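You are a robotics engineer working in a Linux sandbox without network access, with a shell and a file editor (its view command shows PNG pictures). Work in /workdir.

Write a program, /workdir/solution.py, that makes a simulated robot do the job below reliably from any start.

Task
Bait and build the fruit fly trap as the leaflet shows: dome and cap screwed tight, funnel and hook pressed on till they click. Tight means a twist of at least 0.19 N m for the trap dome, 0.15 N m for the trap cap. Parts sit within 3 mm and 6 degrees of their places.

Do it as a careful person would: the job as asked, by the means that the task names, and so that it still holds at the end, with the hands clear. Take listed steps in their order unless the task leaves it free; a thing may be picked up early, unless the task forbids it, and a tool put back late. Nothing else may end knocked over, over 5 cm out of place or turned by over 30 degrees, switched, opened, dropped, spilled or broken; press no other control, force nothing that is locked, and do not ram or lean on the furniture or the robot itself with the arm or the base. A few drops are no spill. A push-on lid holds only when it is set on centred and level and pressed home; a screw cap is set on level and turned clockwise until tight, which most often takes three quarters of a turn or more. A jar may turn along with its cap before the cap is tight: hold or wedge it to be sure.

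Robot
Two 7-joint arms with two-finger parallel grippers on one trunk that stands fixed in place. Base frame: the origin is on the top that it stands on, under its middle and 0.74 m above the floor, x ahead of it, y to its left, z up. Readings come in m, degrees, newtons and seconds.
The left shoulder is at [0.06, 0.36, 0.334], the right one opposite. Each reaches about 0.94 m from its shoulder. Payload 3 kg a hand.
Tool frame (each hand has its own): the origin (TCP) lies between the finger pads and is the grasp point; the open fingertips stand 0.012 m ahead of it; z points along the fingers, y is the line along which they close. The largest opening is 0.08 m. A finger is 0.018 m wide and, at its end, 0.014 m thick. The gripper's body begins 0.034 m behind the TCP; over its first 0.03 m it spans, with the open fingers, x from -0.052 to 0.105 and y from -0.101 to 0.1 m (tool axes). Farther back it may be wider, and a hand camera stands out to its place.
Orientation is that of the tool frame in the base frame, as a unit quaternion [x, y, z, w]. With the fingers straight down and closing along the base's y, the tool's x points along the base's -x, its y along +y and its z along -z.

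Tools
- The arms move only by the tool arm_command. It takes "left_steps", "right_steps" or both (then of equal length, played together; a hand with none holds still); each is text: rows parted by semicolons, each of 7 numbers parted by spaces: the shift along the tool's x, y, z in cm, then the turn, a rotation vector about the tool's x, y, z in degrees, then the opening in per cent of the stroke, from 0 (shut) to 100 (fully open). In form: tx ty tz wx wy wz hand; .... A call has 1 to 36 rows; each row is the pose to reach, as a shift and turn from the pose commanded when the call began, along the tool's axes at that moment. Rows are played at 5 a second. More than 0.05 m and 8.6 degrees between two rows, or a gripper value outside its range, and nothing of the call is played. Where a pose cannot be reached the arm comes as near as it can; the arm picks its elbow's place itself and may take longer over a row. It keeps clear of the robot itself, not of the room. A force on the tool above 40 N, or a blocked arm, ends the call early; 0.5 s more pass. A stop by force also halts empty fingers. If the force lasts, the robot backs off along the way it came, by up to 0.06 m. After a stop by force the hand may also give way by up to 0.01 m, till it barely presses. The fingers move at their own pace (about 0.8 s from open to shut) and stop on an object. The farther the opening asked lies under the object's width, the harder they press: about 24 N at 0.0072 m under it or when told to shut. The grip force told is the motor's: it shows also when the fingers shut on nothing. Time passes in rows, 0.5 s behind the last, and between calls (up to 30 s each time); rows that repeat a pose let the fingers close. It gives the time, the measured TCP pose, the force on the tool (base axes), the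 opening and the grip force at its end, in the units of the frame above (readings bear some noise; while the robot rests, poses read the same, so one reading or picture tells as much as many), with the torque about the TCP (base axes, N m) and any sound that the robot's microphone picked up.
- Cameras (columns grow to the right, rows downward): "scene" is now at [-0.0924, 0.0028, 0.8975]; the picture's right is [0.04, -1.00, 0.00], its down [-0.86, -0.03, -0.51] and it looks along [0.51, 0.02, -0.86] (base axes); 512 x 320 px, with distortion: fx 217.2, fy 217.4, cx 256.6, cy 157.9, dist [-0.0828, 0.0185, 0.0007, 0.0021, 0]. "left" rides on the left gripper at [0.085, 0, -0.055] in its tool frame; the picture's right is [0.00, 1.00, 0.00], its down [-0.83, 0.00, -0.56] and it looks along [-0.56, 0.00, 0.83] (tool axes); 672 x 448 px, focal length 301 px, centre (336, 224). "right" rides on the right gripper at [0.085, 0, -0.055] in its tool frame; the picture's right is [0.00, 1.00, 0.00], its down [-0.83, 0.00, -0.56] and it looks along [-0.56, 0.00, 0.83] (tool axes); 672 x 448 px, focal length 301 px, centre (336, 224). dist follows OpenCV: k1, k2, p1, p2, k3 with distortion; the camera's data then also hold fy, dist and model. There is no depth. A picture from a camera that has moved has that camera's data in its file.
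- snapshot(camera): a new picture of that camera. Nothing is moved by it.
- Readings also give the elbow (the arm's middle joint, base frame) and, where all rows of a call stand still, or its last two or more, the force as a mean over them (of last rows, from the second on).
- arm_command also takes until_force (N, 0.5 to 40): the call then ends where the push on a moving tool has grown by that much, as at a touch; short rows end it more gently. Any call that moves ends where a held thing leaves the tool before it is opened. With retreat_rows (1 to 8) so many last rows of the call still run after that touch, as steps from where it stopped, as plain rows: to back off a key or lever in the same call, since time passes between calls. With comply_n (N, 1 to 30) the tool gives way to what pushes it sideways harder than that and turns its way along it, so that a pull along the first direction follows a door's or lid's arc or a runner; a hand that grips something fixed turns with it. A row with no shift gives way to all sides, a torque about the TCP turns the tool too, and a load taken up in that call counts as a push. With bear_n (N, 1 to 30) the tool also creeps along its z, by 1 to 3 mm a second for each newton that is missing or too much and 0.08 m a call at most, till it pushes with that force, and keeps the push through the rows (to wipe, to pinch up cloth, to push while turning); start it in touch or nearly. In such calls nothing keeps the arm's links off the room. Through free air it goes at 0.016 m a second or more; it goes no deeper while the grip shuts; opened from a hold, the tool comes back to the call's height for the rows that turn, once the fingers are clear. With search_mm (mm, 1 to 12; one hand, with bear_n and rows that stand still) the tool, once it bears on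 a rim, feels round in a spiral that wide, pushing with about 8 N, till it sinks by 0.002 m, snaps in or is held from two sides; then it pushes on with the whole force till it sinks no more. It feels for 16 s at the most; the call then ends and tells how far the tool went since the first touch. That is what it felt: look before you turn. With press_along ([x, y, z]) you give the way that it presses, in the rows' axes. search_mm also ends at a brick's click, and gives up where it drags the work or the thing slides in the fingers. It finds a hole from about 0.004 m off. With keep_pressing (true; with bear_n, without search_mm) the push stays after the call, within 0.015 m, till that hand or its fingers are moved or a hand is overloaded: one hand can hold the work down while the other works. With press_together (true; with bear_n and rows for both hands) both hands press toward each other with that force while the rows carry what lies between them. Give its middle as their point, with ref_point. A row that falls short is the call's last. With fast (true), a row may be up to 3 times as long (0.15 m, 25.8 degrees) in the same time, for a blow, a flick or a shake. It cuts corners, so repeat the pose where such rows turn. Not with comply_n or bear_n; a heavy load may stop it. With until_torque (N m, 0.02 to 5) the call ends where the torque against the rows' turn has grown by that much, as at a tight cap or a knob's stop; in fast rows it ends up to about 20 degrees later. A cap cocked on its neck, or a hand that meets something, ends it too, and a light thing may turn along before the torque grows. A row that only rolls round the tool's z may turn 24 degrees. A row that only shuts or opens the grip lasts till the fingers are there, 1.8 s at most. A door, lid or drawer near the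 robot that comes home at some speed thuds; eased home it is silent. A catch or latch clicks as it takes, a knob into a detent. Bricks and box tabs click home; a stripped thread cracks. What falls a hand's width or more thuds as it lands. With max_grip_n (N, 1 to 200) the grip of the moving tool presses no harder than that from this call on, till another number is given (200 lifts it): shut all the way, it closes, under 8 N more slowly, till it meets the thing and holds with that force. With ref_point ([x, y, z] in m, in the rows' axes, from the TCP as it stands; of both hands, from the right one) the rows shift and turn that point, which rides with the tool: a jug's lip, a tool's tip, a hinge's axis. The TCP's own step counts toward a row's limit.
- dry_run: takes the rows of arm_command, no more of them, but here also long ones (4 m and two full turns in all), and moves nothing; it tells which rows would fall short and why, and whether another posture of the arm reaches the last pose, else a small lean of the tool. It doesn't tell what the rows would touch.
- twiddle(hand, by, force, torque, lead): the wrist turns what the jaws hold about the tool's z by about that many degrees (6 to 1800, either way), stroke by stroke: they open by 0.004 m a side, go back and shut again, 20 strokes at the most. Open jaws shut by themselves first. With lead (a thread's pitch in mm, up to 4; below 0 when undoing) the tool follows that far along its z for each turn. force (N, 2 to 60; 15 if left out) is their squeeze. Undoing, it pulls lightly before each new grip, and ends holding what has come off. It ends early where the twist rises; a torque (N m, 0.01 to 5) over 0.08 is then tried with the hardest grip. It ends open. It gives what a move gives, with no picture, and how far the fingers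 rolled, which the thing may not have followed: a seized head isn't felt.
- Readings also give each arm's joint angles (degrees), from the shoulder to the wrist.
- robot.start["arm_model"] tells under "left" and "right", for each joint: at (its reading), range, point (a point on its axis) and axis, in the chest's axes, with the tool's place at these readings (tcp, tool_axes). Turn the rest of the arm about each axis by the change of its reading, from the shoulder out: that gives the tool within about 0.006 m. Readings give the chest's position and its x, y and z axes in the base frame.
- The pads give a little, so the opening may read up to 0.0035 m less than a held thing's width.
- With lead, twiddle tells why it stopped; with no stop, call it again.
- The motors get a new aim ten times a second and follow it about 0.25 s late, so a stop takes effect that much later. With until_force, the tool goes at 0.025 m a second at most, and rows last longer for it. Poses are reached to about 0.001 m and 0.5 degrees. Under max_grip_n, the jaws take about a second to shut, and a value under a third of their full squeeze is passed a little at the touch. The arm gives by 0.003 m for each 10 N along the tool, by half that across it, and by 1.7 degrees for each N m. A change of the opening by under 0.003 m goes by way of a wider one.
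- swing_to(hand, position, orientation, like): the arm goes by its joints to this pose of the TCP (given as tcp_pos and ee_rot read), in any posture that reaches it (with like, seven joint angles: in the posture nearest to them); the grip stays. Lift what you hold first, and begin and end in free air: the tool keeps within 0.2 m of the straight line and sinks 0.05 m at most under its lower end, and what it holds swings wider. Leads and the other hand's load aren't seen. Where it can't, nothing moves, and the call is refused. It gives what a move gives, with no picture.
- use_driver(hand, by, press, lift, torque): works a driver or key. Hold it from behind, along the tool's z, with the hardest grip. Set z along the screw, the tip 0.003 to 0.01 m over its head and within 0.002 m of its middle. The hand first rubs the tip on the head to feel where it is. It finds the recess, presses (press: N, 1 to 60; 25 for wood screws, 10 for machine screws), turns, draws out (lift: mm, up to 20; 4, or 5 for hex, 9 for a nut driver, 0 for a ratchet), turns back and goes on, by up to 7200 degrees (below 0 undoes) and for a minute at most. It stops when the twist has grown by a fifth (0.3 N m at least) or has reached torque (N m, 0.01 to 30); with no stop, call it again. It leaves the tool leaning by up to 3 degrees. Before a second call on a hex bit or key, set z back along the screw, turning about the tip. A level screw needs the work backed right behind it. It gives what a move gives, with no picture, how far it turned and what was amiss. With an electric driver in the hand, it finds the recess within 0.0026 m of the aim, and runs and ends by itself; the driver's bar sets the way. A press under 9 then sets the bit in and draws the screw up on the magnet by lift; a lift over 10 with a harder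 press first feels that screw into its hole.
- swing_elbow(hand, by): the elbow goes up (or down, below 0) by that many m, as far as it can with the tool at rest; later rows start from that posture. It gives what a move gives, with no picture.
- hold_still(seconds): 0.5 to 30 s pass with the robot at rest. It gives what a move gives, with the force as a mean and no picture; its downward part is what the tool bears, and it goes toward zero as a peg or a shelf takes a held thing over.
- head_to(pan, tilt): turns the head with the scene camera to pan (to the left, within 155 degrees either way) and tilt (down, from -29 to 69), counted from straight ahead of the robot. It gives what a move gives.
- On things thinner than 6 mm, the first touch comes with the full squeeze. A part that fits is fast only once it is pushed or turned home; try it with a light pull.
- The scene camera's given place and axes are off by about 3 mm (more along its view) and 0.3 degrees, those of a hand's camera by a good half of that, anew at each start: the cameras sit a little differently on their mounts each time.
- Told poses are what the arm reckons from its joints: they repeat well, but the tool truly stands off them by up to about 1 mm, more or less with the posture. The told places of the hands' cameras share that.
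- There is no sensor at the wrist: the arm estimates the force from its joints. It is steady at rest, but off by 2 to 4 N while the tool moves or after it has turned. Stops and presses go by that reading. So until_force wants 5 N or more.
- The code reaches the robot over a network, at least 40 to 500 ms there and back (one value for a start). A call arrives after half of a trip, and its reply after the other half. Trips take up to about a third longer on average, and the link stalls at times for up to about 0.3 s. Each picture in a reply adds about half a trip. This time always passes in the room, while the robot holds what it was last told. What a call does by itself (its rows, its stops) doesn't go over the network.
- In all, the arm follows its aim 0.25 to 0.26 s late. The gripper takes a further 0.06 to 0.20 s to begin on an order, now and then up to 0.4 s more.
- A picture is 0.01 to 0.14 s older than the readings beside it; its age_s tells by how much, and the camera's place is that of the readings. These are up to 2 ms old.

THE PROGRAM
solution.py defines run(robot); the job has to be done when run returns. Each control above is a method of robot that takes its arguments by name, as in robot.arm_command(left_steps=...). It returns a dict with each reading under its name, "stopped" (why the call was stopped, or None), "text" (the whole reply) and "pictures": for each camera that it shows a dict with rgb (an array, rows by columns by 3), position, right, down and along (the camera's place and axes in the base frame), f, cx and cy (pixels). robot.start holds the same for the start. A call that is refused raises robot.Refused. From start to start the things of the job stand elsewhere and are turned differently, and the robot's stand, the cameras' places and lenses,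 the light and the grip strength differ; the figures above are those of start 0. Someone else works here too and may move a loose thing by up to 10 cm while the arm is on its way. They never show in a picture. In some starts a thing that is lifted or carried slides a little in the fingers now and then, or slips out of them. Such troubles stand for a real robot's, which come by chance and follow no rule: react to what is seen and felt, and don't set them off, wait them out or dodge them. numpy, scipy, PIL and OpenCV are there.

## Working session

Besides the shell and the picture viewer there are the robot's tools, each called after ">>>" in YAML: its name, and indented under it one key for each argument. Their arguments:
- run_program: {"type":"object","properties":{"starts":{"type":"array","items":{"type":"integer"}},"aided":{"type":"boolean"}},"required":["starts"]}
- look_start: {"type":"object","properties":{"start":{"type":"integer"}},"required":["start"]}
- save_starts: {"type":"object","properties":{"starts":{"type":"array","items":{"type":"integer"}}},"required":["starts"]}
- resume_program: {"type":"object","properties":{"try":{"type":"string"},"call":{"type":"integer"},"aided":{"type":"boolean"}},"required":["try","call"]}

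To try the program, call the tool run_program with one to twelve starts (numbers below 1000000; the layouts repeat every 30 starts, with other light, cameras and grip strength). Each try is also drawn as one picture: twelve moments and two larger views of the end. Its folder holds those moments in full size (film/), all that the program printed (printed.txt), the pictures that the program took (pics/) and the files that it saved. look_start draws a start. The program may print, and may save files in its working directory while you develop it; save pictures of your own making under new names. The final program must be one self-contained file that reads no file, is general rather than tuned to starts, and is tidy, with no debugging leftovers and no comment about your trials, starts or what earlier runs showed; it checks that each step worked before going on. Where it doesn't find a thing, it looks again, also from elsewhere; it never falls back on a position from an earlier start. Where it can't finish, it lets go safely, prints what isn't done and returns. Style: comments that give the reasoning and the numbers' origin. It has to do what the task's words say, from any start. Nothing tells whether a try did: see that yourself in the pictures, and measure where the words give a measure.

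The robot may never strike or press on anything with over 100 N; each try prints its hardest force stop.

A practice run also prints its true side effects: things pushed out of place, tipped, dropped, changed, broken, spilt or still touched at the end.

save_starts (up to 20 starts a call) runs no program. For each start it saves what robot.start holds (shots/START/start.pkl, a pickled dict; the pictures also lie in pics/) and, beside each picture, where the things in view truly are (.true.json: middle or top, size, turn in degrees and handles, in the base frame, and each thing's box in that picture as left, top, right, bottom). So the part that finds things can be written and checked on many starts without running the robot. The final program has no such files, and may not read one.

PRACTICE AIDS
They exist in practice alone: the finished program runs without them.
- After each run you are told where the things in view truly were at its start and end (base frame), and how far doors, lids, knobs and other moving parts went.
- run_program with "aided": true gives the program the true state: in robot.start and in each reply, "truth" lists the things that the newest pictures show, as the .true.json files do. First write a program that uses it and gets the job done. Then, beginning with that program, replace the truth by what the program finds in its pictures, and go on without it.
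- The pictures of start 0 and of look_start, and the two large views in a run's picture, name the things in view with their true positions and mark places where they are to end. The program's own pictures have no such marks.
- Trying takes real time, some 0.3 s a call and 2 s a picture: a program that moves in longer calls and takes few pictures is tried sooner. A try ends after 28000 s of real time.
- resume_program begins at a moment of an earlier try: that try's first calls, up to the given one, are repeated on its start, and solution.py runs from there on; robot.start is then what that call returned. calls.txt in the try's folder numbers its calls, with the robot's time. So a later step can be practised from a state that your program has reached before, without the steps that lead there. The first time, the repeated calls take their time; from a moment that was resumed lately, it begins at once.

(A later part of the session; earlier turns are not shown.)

```bash
cd /workdir; cat > dev/ev.py <<'EOF'
import sys,re,numpy as np
for d in sys.argv[1:]:
    print('==',d); ref=None
    for l in open(d+'/printed.txt'):
        l=l.strip()
        m=re.match(r'(\w+) (\w+) t .* rel \[([^\]]*)\] tilt (\d+)',l)
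        if m and m[2] in('grip','lift','lifted','carried','near','down'):
            v=np.array(m[3].split()+[m[4]],float)
            if m[2]!='grip' and np.abs(v-ref).max()>1.5: print('   SHIFT from',ref,l)
            if m[2]=='grip' and m[1]=='funnel': print('   gf',l.split()[-1])
            ref=v
        elif m and m[2] in('after','screwed'): pass
        elif l.startswith('{'): print('  ',{k:(round(v[0][2]*1000),v[1]) for k,v in eval(l).items()})
        elif l and not l.endswith("['heard: snap']"): print('  ',l[:230])
EOF
python3 dev/ev.py runs/012_*
```

```text
== runs/012_start2
   gf 27.4
   SHIFT from [  0.   1. -35.   0.] dome lifted t 111.9 at [0.385, 0.33, 0.126] rel [  0  -1 -35] tilt 0 yaw -90.0 gap 0.0378 gf 27.1
   turned 137 True [0.43, 0.25, 0.18, 0.3, 0.23, 0.32] [3.7, 4.6, 3.8] 0.1305 [0.345 0.041 0.096] 173.0
   turned 267 True [0.48, 0.39, 0.55, 0.46, 0.56, 0.61] [2.0, 4.8, 3.7] 0.1289 [0.345 0.04  0.094] 46.0
   turned 172 False [0.39, 0.3, 0.3, 0.39, 0.47, 0.41] [3.6, 5.9, 5.2] 0.1515 [0.345 0.041 0.15 ] 127.0
   {'basket': (125, 0), 'stick': (127, 0), 'funnel': (44, 0), 'dome': (94, 0), 'cap': (150, 0), 'hook': (200, 0), 'bowl': (33, 0), 'tablet': (21, 0)}
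== runs/012_start3
   gf 28.4
   SHIFT from [ -5.  -1. -14.   2.] tablet near t 105.7 at [0.309, 0.039, 0.043] rel [ -7   0 -14] tilt 2 yaw -90.0 gap 0.017 gf 14.0
   turned 172 False [0.37, 0.36, 0.38, 0.25, 0.23, 0.15] [2.3, 0.6, 4.6] 0.1301 [0.345 0.04  0.095] 138.0
   turned 279 True [0.53, 0.68, 0.87, 0.83, 0.44, 0.56] [1.1, -0.6, 0.0] 0.1283 [0.345 0.04  0.094] 39.0
   SHIFT from [ -1.  -1. -28.   1.] basket lift t 186.5 at [0.305, -0.109, 0.058] rel [ -1   1 -28] tilt 1 yaw -90.0 gap 0.0289 gf 28.8
   cap MOVED t 256.6 at [0.284, -0.243, 0.027] rel [-42 -33 -73] tilt 0 yaw -92.0 gap 0.0721 gf 0.0
   turned 172 False [0.06, 0.09, 0.09, 0.16, 0.18, 0.14] [-0.2, -1.0, 0.9] 0.1512 [0.345 0.04  0.15 ] 122.0
   turned 344 False [0.17, 0.05, 0.09, 0.01, 0.12, 0.15] [1.0, -0.8, 5.7] 0.1496 [0.345 0.04  0.148] -50.0
   turned 463 True [0.24, 0.37, 0.43, 0.43, 0.38, 0.45] [1.1, -0.4, 2.5] 0.1476 [0.345 0.04  0.147] -156.0
   ! 362.9 ['heard: thud', 'stopped in row 8 (right hand): the held thing left the tool; the commanded pose is now the measured one']
   SHIFT from [  0.   0. -38.   1.] hook carried t 362.9 at [0.354, -0.123, 0.014] rel [  -1 -124 -251] tilt 95 yaw -32.0 gap 0.0 gf 13.7
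   hook LOST t 368.2 at [0.354, -0.123, 0.014] rel [ -47 -123 -236] tilt 95 yaw -32.0 gap 0.0799 gf 0.1
   TIPPED hook {'name': 'hanging hook', 'centre': [0.354, -0.123, 0.014], 'size': [0.041, 0.014, 0.083], 'yaw': -32.0, 'tilt': 95, 'foot_top_z': [0.003, 0.025], 't': 368.2}
== runs/012_start4
   funnel MOVED t 49.9 at [0.277, 0.232, 0.026] rel [-28  32 -67] tilt 0 yaw -98.0 gap 0.0721 gf 0.1
   gf 26.4
   SHIFT from [ -6.   1. -13.   0.] tablet near t 98.8 at [0.309, 0.04, 0.042] rel [ -7  -1 -14] tilt 0 yaw -90.0 gap 0.0169 gf 12.6
   SHIFT from [ -1.   0. -35.   0.] dome near t 125.7 at [0.346, 0.039, 0.109] rel [ -1  -2 -35] tilt 1 yaw -50.0 gap 0.0377 gf 29.1
   turned 167 True [0.56, 0.54, 0.59, 0.45, 0.49, 0.51] [4.1, -1.7, 2.9] 0.1307 [0.346 0.04  0.096] 143.0
   turned 127 True [0.21, 0.21, 0.28, 0.16, 0.36, 0.33] [1.4, -0.5, 3.9] 0.1526 [0.346 0.04  0.152] -176.0
   turned 297 True [0.37, 0.35, 0.19, 0.32, 0.43, 0.56] [2.9, 0.1, 3.8] 0.1515 [0.346 0.04  0.15 ] 13.0
   {'basket': (126, 0), 'stick': (128, 0), 'funnel': (44, 0), 'dome': (95, 0), 'cap': (150, 0), 'hook': (200, 0), 'bowl': (33, 0), 'tablet': (21, 0)}
== runs/012_start5
   gf 27.0
   tablet MOVED LATE t 95.1 at [0.462, 0.167, 0.017] rel [ 51 -33 -13] tilt 0 yaw -103.0 gap 0.04 gf 0.1
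   turned 172 False [0.14, 0.0, -0.05, -0.01, 0.11, 0.06] [0.5, 1.8, 5.1] 0.1306 [0.345 0.04  0.095] 138.0
   turned 288 True [0.27, 0.77, 0.89, 0.84, 0.66, 0.64] [0.8, -0.3, 3.0] 0.129 [0.345 0.039 0.094] 40.0
   turned 172 False [0.02, -0.02, 0.07, 0.09, 0.1, 0.15] [-2.2, 3.7, 3.3] 0.1504 [0.345 0.039 0.15 ] 138.0
   turned 344 False [0.11, 0.14, 0.07, -0.08, -0.02, 0.1] [-1.4, 3.6, 2.8] 0.1491 [0.345 0.039 0.148] -33.0
   turned 465 True [0.29, 0.91, 0.82, 0.76, 0.64, 0.64] [-1.9, 2.1, 2.6] 0.1479 [0.345 0.039 0.147] -140.0
   SHIFT from [  1.   0. -37.   0.] hook lifted t 361.4 at [0.425, -0.231, 0.227] rel [  0   0 -39] tilt 0 yaw -90.0 gap 0.005 gf 26.8
   SHIFT from [  0.   0. -39.   0.] hook carried t 364.3 at [0.344, 0.038, 0.228] rel [  1  -1 -37] tilt 0 yaw -90.0 gap 0.005 gf 26.7
   {'basket': (125, 0), 'stick': (127, 0), 'funnel': (44, 0), 'dome': (94, 0), 'cap': (147, 0), 'hook': (197, 0), 'bowl': (33, 0), 'tablet': (21, 0)}
== runs/012_start6
   gf 26.6
   turned 172 False [0.06, 0.09, -0.03, 0.11, 0.1, 0.09] [-1.7, 0.8, 3.6] 0.1305 [0.345 0.04  0.095] 138.0
   turned 293 True [0.37, 0.35, 0.33, 0.18, 0.54, 0.46] [-4.2, 2.3, 0.7] 0.1294 [0.345 0.04  0.094] 40.0
   SHIFT from [  1.  -1. -25.   2.] stick carried t 219.5 at [0.345, 0.041, 0.192] rel [  1   1 -25] tilt 2 yaw -90.0 gap 0.0199 gf 26.5
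   SHIFT from [ 1. -1. -1.  0.] cap near t 260.7 at [0.345, 0.041, 0.173] rel [ 0  1 -1] tilt 0 yaw -58.0 gap 0.0439 gf 25.2
   turned 172 False [-0.09, -0.06, -0.13, -0.03, -0.02, -0.19] [-2.1, 0.0, 2.4] 0.1507 [0.345 0.04  0.15 ] 130.0
   turned 344 False [-0.25, -0.2, -0.2, -0.25, -0.17, -0.13] [-1.6, 0.3, 3.3] 0.1494 [0.345 0.04  0.148] -42.0
   turned 470 True [0.06, 0.17, 0.25, 0.16, 0.26, 0.41] [-2.7, 1.3, 3.8] 0.1482 [0.345 0.04  0.147] -148.0
   turned 484 True [0.08, 0.15, 0.27, 0.25, 0.31, 0.21] [1.0, 0.4, 2.2] 0.1482 [0.345 0.04  0.147] -148.0
   turned 498 True [0.08, 0.27, 0.27, 0.28, 0.43, 0.41] [2.0, 0.4, 1.7] 0.1481 [0.345 0.041 0.147] -148.0
   {'basket': (125, 0), 'stick': (127, 0), 'funnel': (44, 0), 'dome': (94, 0), 'cap': (147, 0), 'hook': (197, 0), 'bowl': (33, 0), 'tablet': (21, 0)}
== runs/012_start7
   gf 27.9
   turned 172 False [0.07, 0.05, -0.18, -0.29, -0.13, -0.09] [-1.5, 3.8, 2.1] 0.1302 [0.344 0.039 0.095] 138.0
   ! 146.8 ['stops so far: 1, the hardest at 40 N', 'stopped in row 12 (left hand): the force on the tool passed its limit at 40 N (the readings are from after the stop); the commanded pose is now the me']
   ! 148.8 ['stops so far: 1, the hardest at 40 N']
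   ! 150.0 ['stops so far: 1, the hardest at 40 N']
   ! 151.2 ['stops so far: 1, the hardest at 40 N']
   ! 152.4 ['stops so far: 1, the hardest at 40 N']
   ! 153.6 ['stops so far: 1, the hardest at 40 N']
   ! 154.8 ['stops so far: 1, the hardest at 40 N']
   turned 284 True [0.19, 0.11, 0.42, 0.79, 0.42, 0.51] [-3.5, 3.6, -1.2] 0.1293 [0.345 0.038 0.095] 40.0
   ! 156.2 ['stops so far: 1, the hardest at 40 N']
   ! 157.4 ['stops so far: 1, the hardest at 40 N']
   ! 159.8 ['stops so far: 1, the hardest at 40 N']
   ! 161.3 ['stops so far: 1, the hardest at 40 N']
   ! 163.5 ['stops so far: 1, the hardest at 40 N']
   ! 164.5 ['stops so far: 1, the hardest at 40 N']
   ! 166.1 ['stops so far: 1, the hardest at 40 N']
   ! 166.9 ['stops so far: 1, the hardest at 40 N']
   ! 169.1 ['stops so far: 1, the hardest at 40 N']
   ! 171.2 ['stops so far: 1, the hardest at 40 N']
   ! 172.6 ['stops so far: 1, the hardest at 40 N']
   ! 174.2 ['stops so far: 1, the hardest at 40 N']
   ! 175.2 ['stops so far: 1, the hardest at 40 N']
   ! 176.0 ['stops so far: 1, the hardest at 40 N']
   ! 176.8 ['stops so far: 1, the hardest at 40 N']
   ! 182.0 ['stops so far: 1, the hardest at 40 N']
   ! 183.4 ['stops so far: 1, the hardest at 40 N']
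   ! 184.6 ['stops so far: 1, the hardest at 40 N']
   ! 185.4 ['stops so far: 1, the hardest at 40 N']
   ! 186.6 ['stops so far: 1, the hardest at 40 N']
   ! 188.6 ['stops so far: 1, the hardest at 40 N']
   ! 190.9 ['stops so far: 1, the hardest at 40 N']
   ! 193.1 ['stops so far: 1, the hardest at 40 N']
   ! 193.9 ['stops so far: 1, the hardest at 40 N']
   ! 195.7 ['stops so far: 1, the hardest at 40 N']
   ! 196.7 ['stops so far: 1, the hardest at 40 N']
   ! 198.3 ['stops so far: 1, the hardest at 40 N']
   ! 199.1 ['stops so far: 1, the hardest at 40 N']
   ! 201.7 ['stops so far: 1, the hardest at 40 N']
   ! 203.1 ['stops so far: 1, the hardest at 40 N']
   ! 204.5 ['stops so far: 1, the hardest at 40 N']
   ! 206.4 ['stops so far: 1, the hardest at 40 N']
   ! 207.4 ['stops so far: 1, the hardest at 40 N']
   ! 208.2 ['stops so far: 1, the hardest at 40 N']
   ! 209.0 ['stops so far: 1, the hardest at 40 N']
   ! 214.1 ['stops so far: 1, the hardest at 40 N']
   ! 215.4 ['stops so far: 1, the hardest at 40 N']
   ! 216.5 ['stops so far: 1, the hardest at 40 N']
   ! 217.8 ['stops so far: 1, the hardest at 40 N']
   ! 219.0 ['stops so far: 1, the hardest at 40 N']
   ! 221.5 ['stops so far: 1, the hardest at 40 N']
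   ! 223.7 ['stops so far: 1, the hardest at 40 N']
   ! 226.1 ['stops so far: 1, the hardest at 40 N']
   ! 227.4 ['stops so far: 1, the hardest at 40 N']
   ! 231.0 ['stops so far: 1, the hardest at 40 N']
   ! 232.3 ['stops so far: 1, the hardest at 40 N']
   ! 233.9 ['stops so far: 1, the hardest at 40 N']
   ! 234.7 ['stops so far: 1, the hardest at 40 N']
   ! 236.5 ['stops so far: 1, the hardest at 40 N']
   ! 237.9 ['stops so far: 1, the hardest at 40 N']
   ! 239.3 ['stops so far: 1, the hardest at 40 N']
   ! 241.5 ['stops so far: 1, the hardest at 40 N']
   ! 243.5 ['stops so far: 1, the hardest at 40 N']
   ! 246.9 ['stops so far: 1, the hardest at 40 N']
   ! 250.8 ['stops so far: 1, the hardest at 40 N']
   ! 252.0 ['stops so far: 1, the hardest at 40 N']
   ! 253.2 ['stops so far: 1, the hardest at 40 N']
   ! 254.4 ['stops so far: 1, the hardest at 40 N']
   ! 255.6 ['stops so far: 1, the hardest at 40 N']
   ! 256.8 ['stops so far: 1, the hardest at 40 N']
   ! 258.0 ['stops so far: 1, the hardest at 40 N']
   turned 172 False [0.17, 0.11, 0.03, -0.04, -0.08, 0.03] [-1.4, 6.0, 4.2] 0.1509 [0.344 0.038 0.15 ] 138.0
   ! 259.6 ['stops so far: 1, the hardest at 40 N']
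   ! 264.7 ['stops so far: 1, the hardest at 40 N']
   ! 266.3 ['stops so far: 1, the hardest at 40 N']
   ! 270.1 ['stops so far: 1, the hardest at 40 N']
   ! 271.3 ['stops so far: 1, the hardest at 40 N']
   ! 272.5 ['stops so far: 1, the hardest at 40 N']
   ! 273.7 ['stops so far: 1, the hardest at 40 N']
   ! 274.9 ['stops so far: 1, the hardest at 40 N']
   ! 276.3 ['stops so far: 1, the hardest at 40 N']
   ! 277.5 ['stops so far: 1, the hardest at 40 N']
   turned 344 False [0.01, 0.0, -0.1, 0.14, 0.0, 0.01] [-3.7, 3.8, 5.2] 0.147 [0.344 0.039 0.148] -34.0
   ! 279.1 ['stops so far: 1, the hardest at 40 N']
   ! 284.2 ['stops so far: 1, the hardest at 40 N']
   ! 285.8 ['stops so far: 1, the hardest at 40 N']
   ! 288.9 ['stops so far: 1, the hardest at 40 N']
   ! 290.1 ['stops so far: 1, the hardest at 40 N']
   ! 291.3 ['stops so far: 1, the hardest at 40 N']
   ! 292.5 ['stops so far: 1, the hardest at 40 N']
   ! 293.7 ['stops so far: 1, the hardest at 40 N']
   ! 294.9 ['stops so far: 1, the hardest at 40 N']
   ! 296.1 ['stops so far: 1, the hardest at 40 N']
   turned 464 True [0.26, 0.31, 0.23, 0.38, 0.75, 0.79] [-4.9, 2.0, -1.9] 0.1437 [0.345 0.039 0.147] -141.0
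   ! 297.7 ['stops so far: 1, the hardest at 40 N']
   ! 298.7 ['stops so far: 1, the hardest at 40 N']
   ! 301.3 ['stops so far: 1, the hardest at 40 N']
   ! 302.7 ['stops so far: 1, the hardest at 40 N']
   ! 304.7 ['stops so far: 1, the hardest at 40 N']
   ! 307.0 ['stops so far: 1, the hardest at 40 N']
   ! 309.4 ['stops so far: 1, the hardest at 40 N']
   ! 310.2 ['stops so far: 1, the hardest at 40 N']
   ! 313.2 ['stops so far: 1, the hardest at 40 N']
   ! 314.2 ['stops so far: 1, the hardest at 40 N']
   ! 315.8 ['stops so far: 1, the hardest at 40 N']
   ! 316.6 ['stops so far: 1, the hardest at 40 N']
   ! 318.6 ['stops so far: 1, the hardest at 40 N']
   ! 320.0 ['stops so far: 1, the hardest at 40 N']
   ! 321.4 ['stops so far: 1, the hardest at 40 N']
   ! 324.0 ['stops so far: 1, the hardest at 40 N']
   ! 324.9 ['stops so far: 1, the hardest at 40 N']
   ! 325.8 ['stops so far: 1, the hardest at 40 N']
   ! 326.6 ['stops so far: 1, the hardest at 40 N']
   ! 329.8 ['heard: snap', 'stops so far: 1, the hardest at 40 N']
   ! 331.4 ['stops so far: 1, the hardest at 40 N']
   ! 332.6 ['stops so far: 1, the hardest at 40 N']
   ! 335.6 ['stops so far: 1, the hardest at 40 N']
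   {'basket': (125, 0), 'stick': (127, 0), 'funnel': (44, 0), 'dome': (94, 0), 'cap': (147, 0), 'hook': (197, 0), 'bowl': (33, 0), 'tablet': (21, 0)}
== runs/012_start8
   funnel MOVED t 49.5 at [0.316, 0.188, 0.026] rel [ 11 -13 -68] tilt 0 yaw -91.0 gap 0.072 gf 0.0
   ! 54.7 ['stops so far: 1, the hardest at 57 N', 'stopped in row 4 (right hand): the force on the tool passed its limit at 57 N (the readings are from after the stop); the commanded pose is now the me']
   ! 55.7 ['stops so far: 2, the hardest at 57 N', 'stopped in row 3 (right hand): the force on the tool passed its limit at 54 N (the readings are from after the stop); the commanded pose is now the me']
   ! 58.8 ['stops so far: 2, the hardest at 57 N']
   gf 24.7
   ! 59.9 ['stops so far: 2, the hardest at 57 N']
   SHIFT from [ -4.  -7. -41.   0.] funnel lift t 59.9 at [0.361, 0.134, 0.026] rel [ -1  -3 -30] tilt 0 yaw -90.0 gap 0.0 gf 24.8
   ! 61.0 ['stops so far: 2, the hardest at 57 N']
   SHIFT from [ -1.  -3. -30.   0.] funnel lifted t 61.0 at [0.361, 0.134, 0.026] rel [  0   0 -73] tilt 0 yaw -90.0 gap 0.0 gf 24.8
   ! 62.5 ['stops so far: 2, the hardest at 57 N']
   ! 63.8 ['stops so far: 2, the hardest at 57 N']
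   funnel LOST t 63.8 at [0.361, 0.134, 0.026] rel [ -38    2 -226] tilt 0 yaw -90.0 gap 0.0798 gf 0.1
   ! 65.2 ['stops so far: 2, the hardest at 57 N']
   ! 66.3 ['stops so far: 2, the hardest at 57 N']
   ! 67.5 ['stops so far: 2, the hardest at 57 N']
   ! 68.9 ['stops so far: 3, the hardest at 57 N', 'stopped in row 4 (right hand): the force on the tool passed its limit at 54 N (the readings are from after the stop); the commanded pose is now the me']
   ! 69.9 ['stops so far: 4, the hardest at 57 N', 'stopped in row 3 (right hand): the force on the tool passed its limit at 52 N (the readings are from after the stop); the commanded pose is now the me']
   ! 73.0 ['stops so far: 4, the hardest at 57 N']
   gf 1.3
   ! 74.0 ['stops so far: 4, the hardest at 57 N']
   SHIFT from [ -3.  -5. -41.   0.] funnel lift t 74.0 at [0.361, 0.134, 0.026] rel [ -1  -3 -30] tilt 0 yaw -90.0 gap 0.0 gf 1.1
   ! 75.2 ['stops so far: 4, the hardest at 57 N']
   SHIFT from [ -1.  -3. -30.   0.] funnel lifted t 75.2 at [0.36, 0.134, 0.026] rel [  0   0 -71] tilt 0 yaw -90.0 gap 0.0 gf 1.5
   ! 76.8 ['stops so far: 4, the hardest at 57 N']
   ! 78.1 ['stops so far: 4, the hardest at 57 N']
   funnel LOST t 78.1 at [0.36, 0.134, 0.026] rel [ -40    2 -225] tilt 0 yaw -90.0 gap 0.0799 gf 0.0
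   ! 79.5 ['stops so far: 4, the hardest at 57 N']
   ! 80.6 ['stops so far: 4, the hardest at 57 N']
   ! 81.8 ['stops so far: 4, the hardest at 57 N']
   ! 83.2 ['stops so far: 5, the hardest at 59 N', 'stopped in row 4 (right hand): the force on the tool passed its limit at 59 N (the readings are from after the stop); the commanded pose is now the me']
   ! 84.2 ['stops so far: 6, the hardest at 59 N', 'stopped in row 3 (right hand): the force on the tool passed its limit at 48 N (the readings are from after the stop); the commanded pose is now the me']
   ! 87.3 ['stops so far: 6, the hardest at 59 N']
   gf 24.0
   ! 88.4 ['stops so far: 6, the hardest at 59 N']
   SHIFT from [ -2.  -6. -40.   0.] funnel lift t 88.4 at [0.36, 0.134, 0.026] rel [ -1  -2 -30] tilt 0 yaw -90.0 gap 0.0 gf 23.2
   ! 89.3 ['stops so far: 6, the hardest at 59 N']
   SHIFT from [ -1.  -2. -30.   0.] funnel lifted t 89.3 at [0.36, 0.134, 0.026] rel [  0   1 -71] tilt 0 yaw -90.0 gap 0.0 gf 23.0
   ! 90.8 ['stops so far: 6, the hardest at 59 N']
   ! 92.1 ['stops so far: 6, the hardest at 59 N']
   funnel LOST t 92.1 at [0.36, 0.134, 0.026] rel [ -40    5 -224] tilt 0 yaw -90.0 gap 0.0798 gf 0.1
   ! 93.4 ['stops so far: 6, the hardest at 59 N']
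   ! 96.3 ['stops so far: 6, the hardest at 59 N']
   ! 98.6 ['stops so far: 6, the hardest at 59 N']
   ! 100.9 ['stops so far: 6, the hardest at 59 N']
   ! 102.1 ['stops so far: 6, the hardest at 59 N']
   ! 103.4 ['stops so far: 6, the hardest at 59 N']
   ! 104.6 ['stops so far: 6, the hardest at 59 N']
   ! 106.1 ['stops so far: 6, the hardest at 59 N']
   ! 106.9 ['stops so far: 6, the hardest at 59 N']
   ! 109.5 ['stops so far: 6, the hardest at 59 N']
   ! 110.8 ['stops so far: 6, the hardest at 59 N']
   ! 112.3 ['stops so far: 6, the hardest at 59 N']
   ! 114.0 ['stops so far: 6, the hardest at 59 N']
   ! 115.0 ['stops so far: 6, the hardest at 59 N']
   ! 115.8 ['stops so far: 6, the hardest at 59 N']
   ! 116.6 ['stops so far: 6, the hardest at 59 N']
   ! 119.2 ['stops so far: 6, the hardest at 59 N']
   ! 120.6 ['stops so far: 6, the hardest at 59 N']
   ! 122.2 ['stops so far: 6, the hardest at 59 N']
   ! 123.1 ['stops so far: 6, the hardest at 59 N']
   ! 124.4 ['stops so far: 6, the hardest at 59 N']
   ! 125.6 ['stops so far: 6, the hardest at 59 N']
   ! 127.9 ['stops so far: 6, the hardest at 59 N']
   ! 128.9 ['stops so far: 6, the hardest at 59 N']
   ! 130.3 ['stops so far: 6, the hardest at 59 N']
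   ! 131.1 ['stops so far: 6, the hardest at 59 N']
   ! 133.2 ['stops so far: 6, the hardest at 59 N']
   ! 134.6 ['stops so far: 6, the hardest at 59 N']
   ! 135.6 ['stops so far: 6, the hardest at 59 N']
   ! 138.0 ['stops so far: 6, the hardest at 59 N']
   ! 139.8 ['stops so far: 6, the hardest at 59 N']
   ! 140.6 ['stops so far: 6, the hardest at 59 N']
   ! 141.4 ['stops so far: 6, the hardest at 59 N']
   ! 143.7 ['stops so far: 6, the hardest at 59 N']
   ! 146.6 ['stops so far: 6, the hardest at 59 N']
   ! 147.8 ['stops so far: 6, the hardest at 59 N']
   ! 148.9 ['stops so far: 6, the hardest at 59 N']
   ! 150.1 ['stops so far: 6, the hardest at 59 N']
   ! 151.2 ['stops so far: 6, the hardest at 59 N']
   ! 152.4 ['stops so far: 6, the hardest at 59 N']
   ! 153.6 ['stops so far: 6, the hardest at 59 N']
   turned 79 True [0.13, 0.21, 0.05, 0.19, 0.28, 0.28] [-0.1, -5.2, 1.4] 0.1316 [0.345 0.039 0.096] -129.0
   ! 154.7 ['stops so far: 6, the hardest at 59 N']
   ! 157.3 ['stops so far: 6, the hardest at 59 N']
   ! 159.1 ['stops so far: 6, the hardest at 59 N']
   ! 162.5 ['stops so far: 6, the hardest at 59 N']
   ! 163.7 ['stops so far: 6, the hardest at 59 N']
   ! 164.8 ['stops so far: 6, the hardest at 59 N']
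   ! 166.0 ['stops so far: 6, the hardest at 59 N']
   ! 167.2 ['stops so far: 6, the hardest at 59 N']
   ! 168.3 ['stops so far: 6, the hardest at 59 N']
   ! 169.5 ['stops so far: 6, the hardest at 59 N']
   turned 189 True [0.32, 0.14, 0.17, 0.32, 0.4, 0.26] [-1.3, -6.9, 0.5] 0.1306 [0.345 0.039 0.095] 122.0
   ! 170.7 ['stops so far: 6, the hardest at 59 N']
   ! 174.0 ['stops so far: 6, the hardest at 59 N']
   ! 176.3 ['stops so far: 6, the hardest at 59 N']
   ! 178.5 ['stops so far: 6, the hardest at 59 N']
   ! 179.7 ['stops so far: 6, the hardest at 59 N']
   ! 180.8 ['stops so far: 6, the hardest at 59 N']
   ! 182.0 ['stops so far: 6, the hardest at 59 N']
   ! 183.1 ['stops so far: 6, the hardest at 59 N']
   ! 184.3 ['stops so far: 6, the hardest at 59 N']
   ! 185.5 ['stops so far: 6, the hardest at 59 N']
   turned 270 True [0.42, 0.54, 0.56, 0.57, 0.43, 0.61] [-0.9, -5.5, -0.6] 0.1295 [0.345 0.039 0.094] 41.0
   ! 186.7 ['stops so far: 6, the hardest at 59 N']
   ! 187.7 ['stops so far: 6, the hardest at 59 N']
   ! 189.4 ['stops so far: 6, the hardest at 59 N']
   ! 190.8 ['stops so far: 6, the hardest at 59 N']
   ! 192.2 ['stops so far: 6, the hardest at 59 N']
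   ! 193.1 ['stops so far: 6, the hardest at 59 N']
   ! 194.6 ['stops so far: 6, the hardest at 59 N']
   ! 195.4 ['stops so far: 6, the hardest at 59 N']
   ! 198.2 ['stops so far: 6, the hardest at 59 N']
   ! 199.5 ['stops so far: 6, the hardest at 59 N']
   ! 200.9 ['stops so far: 6, the hardest at 59 N']
   ! 202.4 ['stops so far: 6, the hardest at 59 N']
   ! 203.3 ['stops so far: 6, the hardest at 59 N']
   ! 204.0 ['stops so far: 6, the hardest at 59 N']
   ! 204.8 ['stops so far: 6, the hardest at 59 N']
   ! 209.7 ['stops so far: 6, the hardest at 59 N']
   ! 210.9 ['stops so far: 6, the hardest at 59 N']
   ! 212.1 ['stops so far: 6, the hardest at 59 N']
   ! 213.4 ['stops so far: 6, the hardest at 59 N']
   ! 214.4 ['stops so far: 6, the hardest at 59 N']
   ! 216.4 ['stops so far: 6, the hardest at 59 N']
   ! 218.7 ['stops so far: 6, the hardest at 59 N']
   ! 221.0 ['stops so far: 6, the hardest at 59 N']
   ! 222.2 ['stops so far: 6, the hardest at 59 N']
   ! 224.0 ['stops so far: 6, the hardest at 59 N']
   ! 224.9 ['stops so far: 6, the hardest at 59 N']
   ! 226.4 ['stops so far: 6, the hardest at 59 N']
   ! 227.2 ['stops so far: 6, the hardest at 59 N']
   ! 229.9 ['stops so far: 6, the hardest at 59 N']
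   ! 231.2 ['stops so far: 6, the hardest at 59 N']
   ! 232.6 ['stops so far: 6, the hardest at 59 N']
   ! 234.4 ['stops so far: 6, the hardest at 59 N']
   ! 235.3 ['stops so far: 6, the hardest at 59 N']
   ! 236.0 ['stops so far: 6, the hardest at 59 N']
   ! 236.8 ['stops so far: 6, the hardest at 59 N']
   ! 241.5 ['stops so far: 6, the hardest at 59 N']
   ! 243.2 ['stops so far: 6, the hardest at 59 N']
   ! 244.3 ['stops so far: 6, the hardest at 59 N']
   ! 245.6 ['stops so far: 6, the hardest at 59 N']
   ! 246.8 ['stops so far: 6, the hardest at 59 N']
   ! 249.3 ['stops so far: 6, the hardest at 59 N']
   ! 252.2 ['stops so far: 6, the hardest at 59 N']
   ! 254.5 ['stops so far: 6, the hardest at 59 N']
   ! 255.8 ['stops so far: 6, the hardest at 59 N']
   ! 259.3 ['stops so far: 6, the hardest at 59 N']
   ! 260.6 ['stops so far: 6, the hardest at 59 N']
   ! 262.1 ['stops so far: 6, the hardest at 59 N']
   ! 262.8 ['stops so far: 6, the hardest at 59 N']
   ! 264.7 ['stops so far: 6, the hardest at 59 N']
   ! 266.0 ['stops so far: 6, the hardest at 59 N']
   ! 267.4 ['stops so far: 6, the hardest at 59 N']
   ! 269.4 ['stops so far: 6, the hardest at 59 N']
   ! 271.3 ['stops so far: 6, the hardest at 59 N']
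   ! 272.1 ['stops so far: 6, the hardest at 59 N']
   ! 272.8 ['stops so far: 6, the hardest at 59 N']
   ! 276.1 ['stops so far: 6, the hardest at 59 N']
   ! 280.3 ['stops so far: 6, the hardest at 59 N']
   ! 281.4 ['stops so far: 6, the hardest at 59 N']
   ! 282.6 ['stops so far: 6, the hardest at 59 N']
   ! 283.8 ['stops so far: 6, the hardest at 59 N']
   ! 284.9 ['stops so far: 6, the hardest at 59 N']
   ! 286.1 ['stops so far: 6, the hardest at 59 N']
   ! 287.2 ['stops so far: 6, the hardest at 59 N']
   turned 120 True [0.35, 0.3, 0.39, 0.38, 0.41, 0.5] [-0.5, -9.5, 1.5] 0.1503 [0.345 0.039 0.15 ] -170.0
   ! 288.5 ['stops so far: 6, the hardest at 59 N']
   ! 289.7 ['stops so far: 6, the hardest at 59 N']
   ! 292.2 ['stops so far: 6, the hardest at 59 N']
   ! 293.3 ['stops so far: 6, the hardest at 59 N']
   ! 295.3 ['stops so far: 6, the hardest at 59 N']
   ! 298.2 ['stops so far: 6, the hardest at 59 N']
   ! 301.1 ['stops so far: 6, the hardest at 59 N']
   ! 302.5 ['stops so far: 6, the hardest at 59 N']
   ! 305.4 ['stops so far: 6, the hardest at 59 N']
   ! 306.4 ['stops so far: 6, the hardest at 59 N']
   ! 308.6 ['stops so far: 6, the hardest at 59 N']
   ! 309.4 ['stops so far: 6, the hardest at 59 N']
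   ! 312.0 ['stops so far: 6, the hardest at 59 N']
   ! 313.2 ['stops so far: 6, the hardest at 59 N']
   ! 314.6 ['stops so far: 6, the hardest at 59 N']
   ! 317.7 ['stops so far: 6, the hardest at 59 N']
   ! 319.3 ['stops so far: 6, the hardest at 59 N']
   ! 320.1 ['stops so far: 6, the hardest at 59 N']
   ! 321.0 ['stops so far: 6, the hardest at 59 N']
   ! 323.9 ['heard: snap', 'stops so far: 6, the hardest at 59 N']
   ! 325.6 ['stops so far: 6, the hardest at 59 N']
   ! 326.8 ['stops so far: 6, the hardest at 59 N']
   ! 329.9 ['stops so far: 6, the hardest at 59 N']
   {'tablet': (21, 0), 'basket': (125, 0), 'stick': (127, 0), 'funnel': (26, 0), 'dome': (94, 0), 'cap': (150, 0), 'hook': (200, 0), 'bowl': (33, 0)}
== runs/012_start9
   gf 25.4
   turned 172 False [0.28, 0.35, 0.35, 0.36, 0.46, 0.48] [0.4, 0.3, 4.1] 0.1304 [0.345 0.04  0.095] 138.0
   turned 172 False [0.16, 0.27, 0.24, 0.18, 0.32, 0.27] [-3.7, 0.9, 6.5] 0.1501 [0.346 0.04  0.151] 138.0
   turned 344 False [0.13, 0.14, 0.06, 0.06, 0.11, 0.1] [-2.0, -1.7, 0.9] 0.1471 [0.345 0.04  0.15 ] -34.0
   turned 517 False [0.14, 0.09, 0.11, 0.23, 0.21, 0.15] [-3.9, 1.1, 2.7] 0.1446 [0.345 0.04  0.148] 154.0
   turned 597 True [0.35, 0.66, 0.61, 0.67, 0.54, 0.44] [-2.7, 1.0, -0.4] 0.1425 [0.345 0.04  0.147] 86.0
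   {'tablet': (21, 0), 'basket': (125, 0), 'stick': (127, 0), 'funnel': (44, 0), 'dome': (94, 0), 'cap': (147, 0), 'hook': (197, 0), 'bowl': (33, 0)}
```

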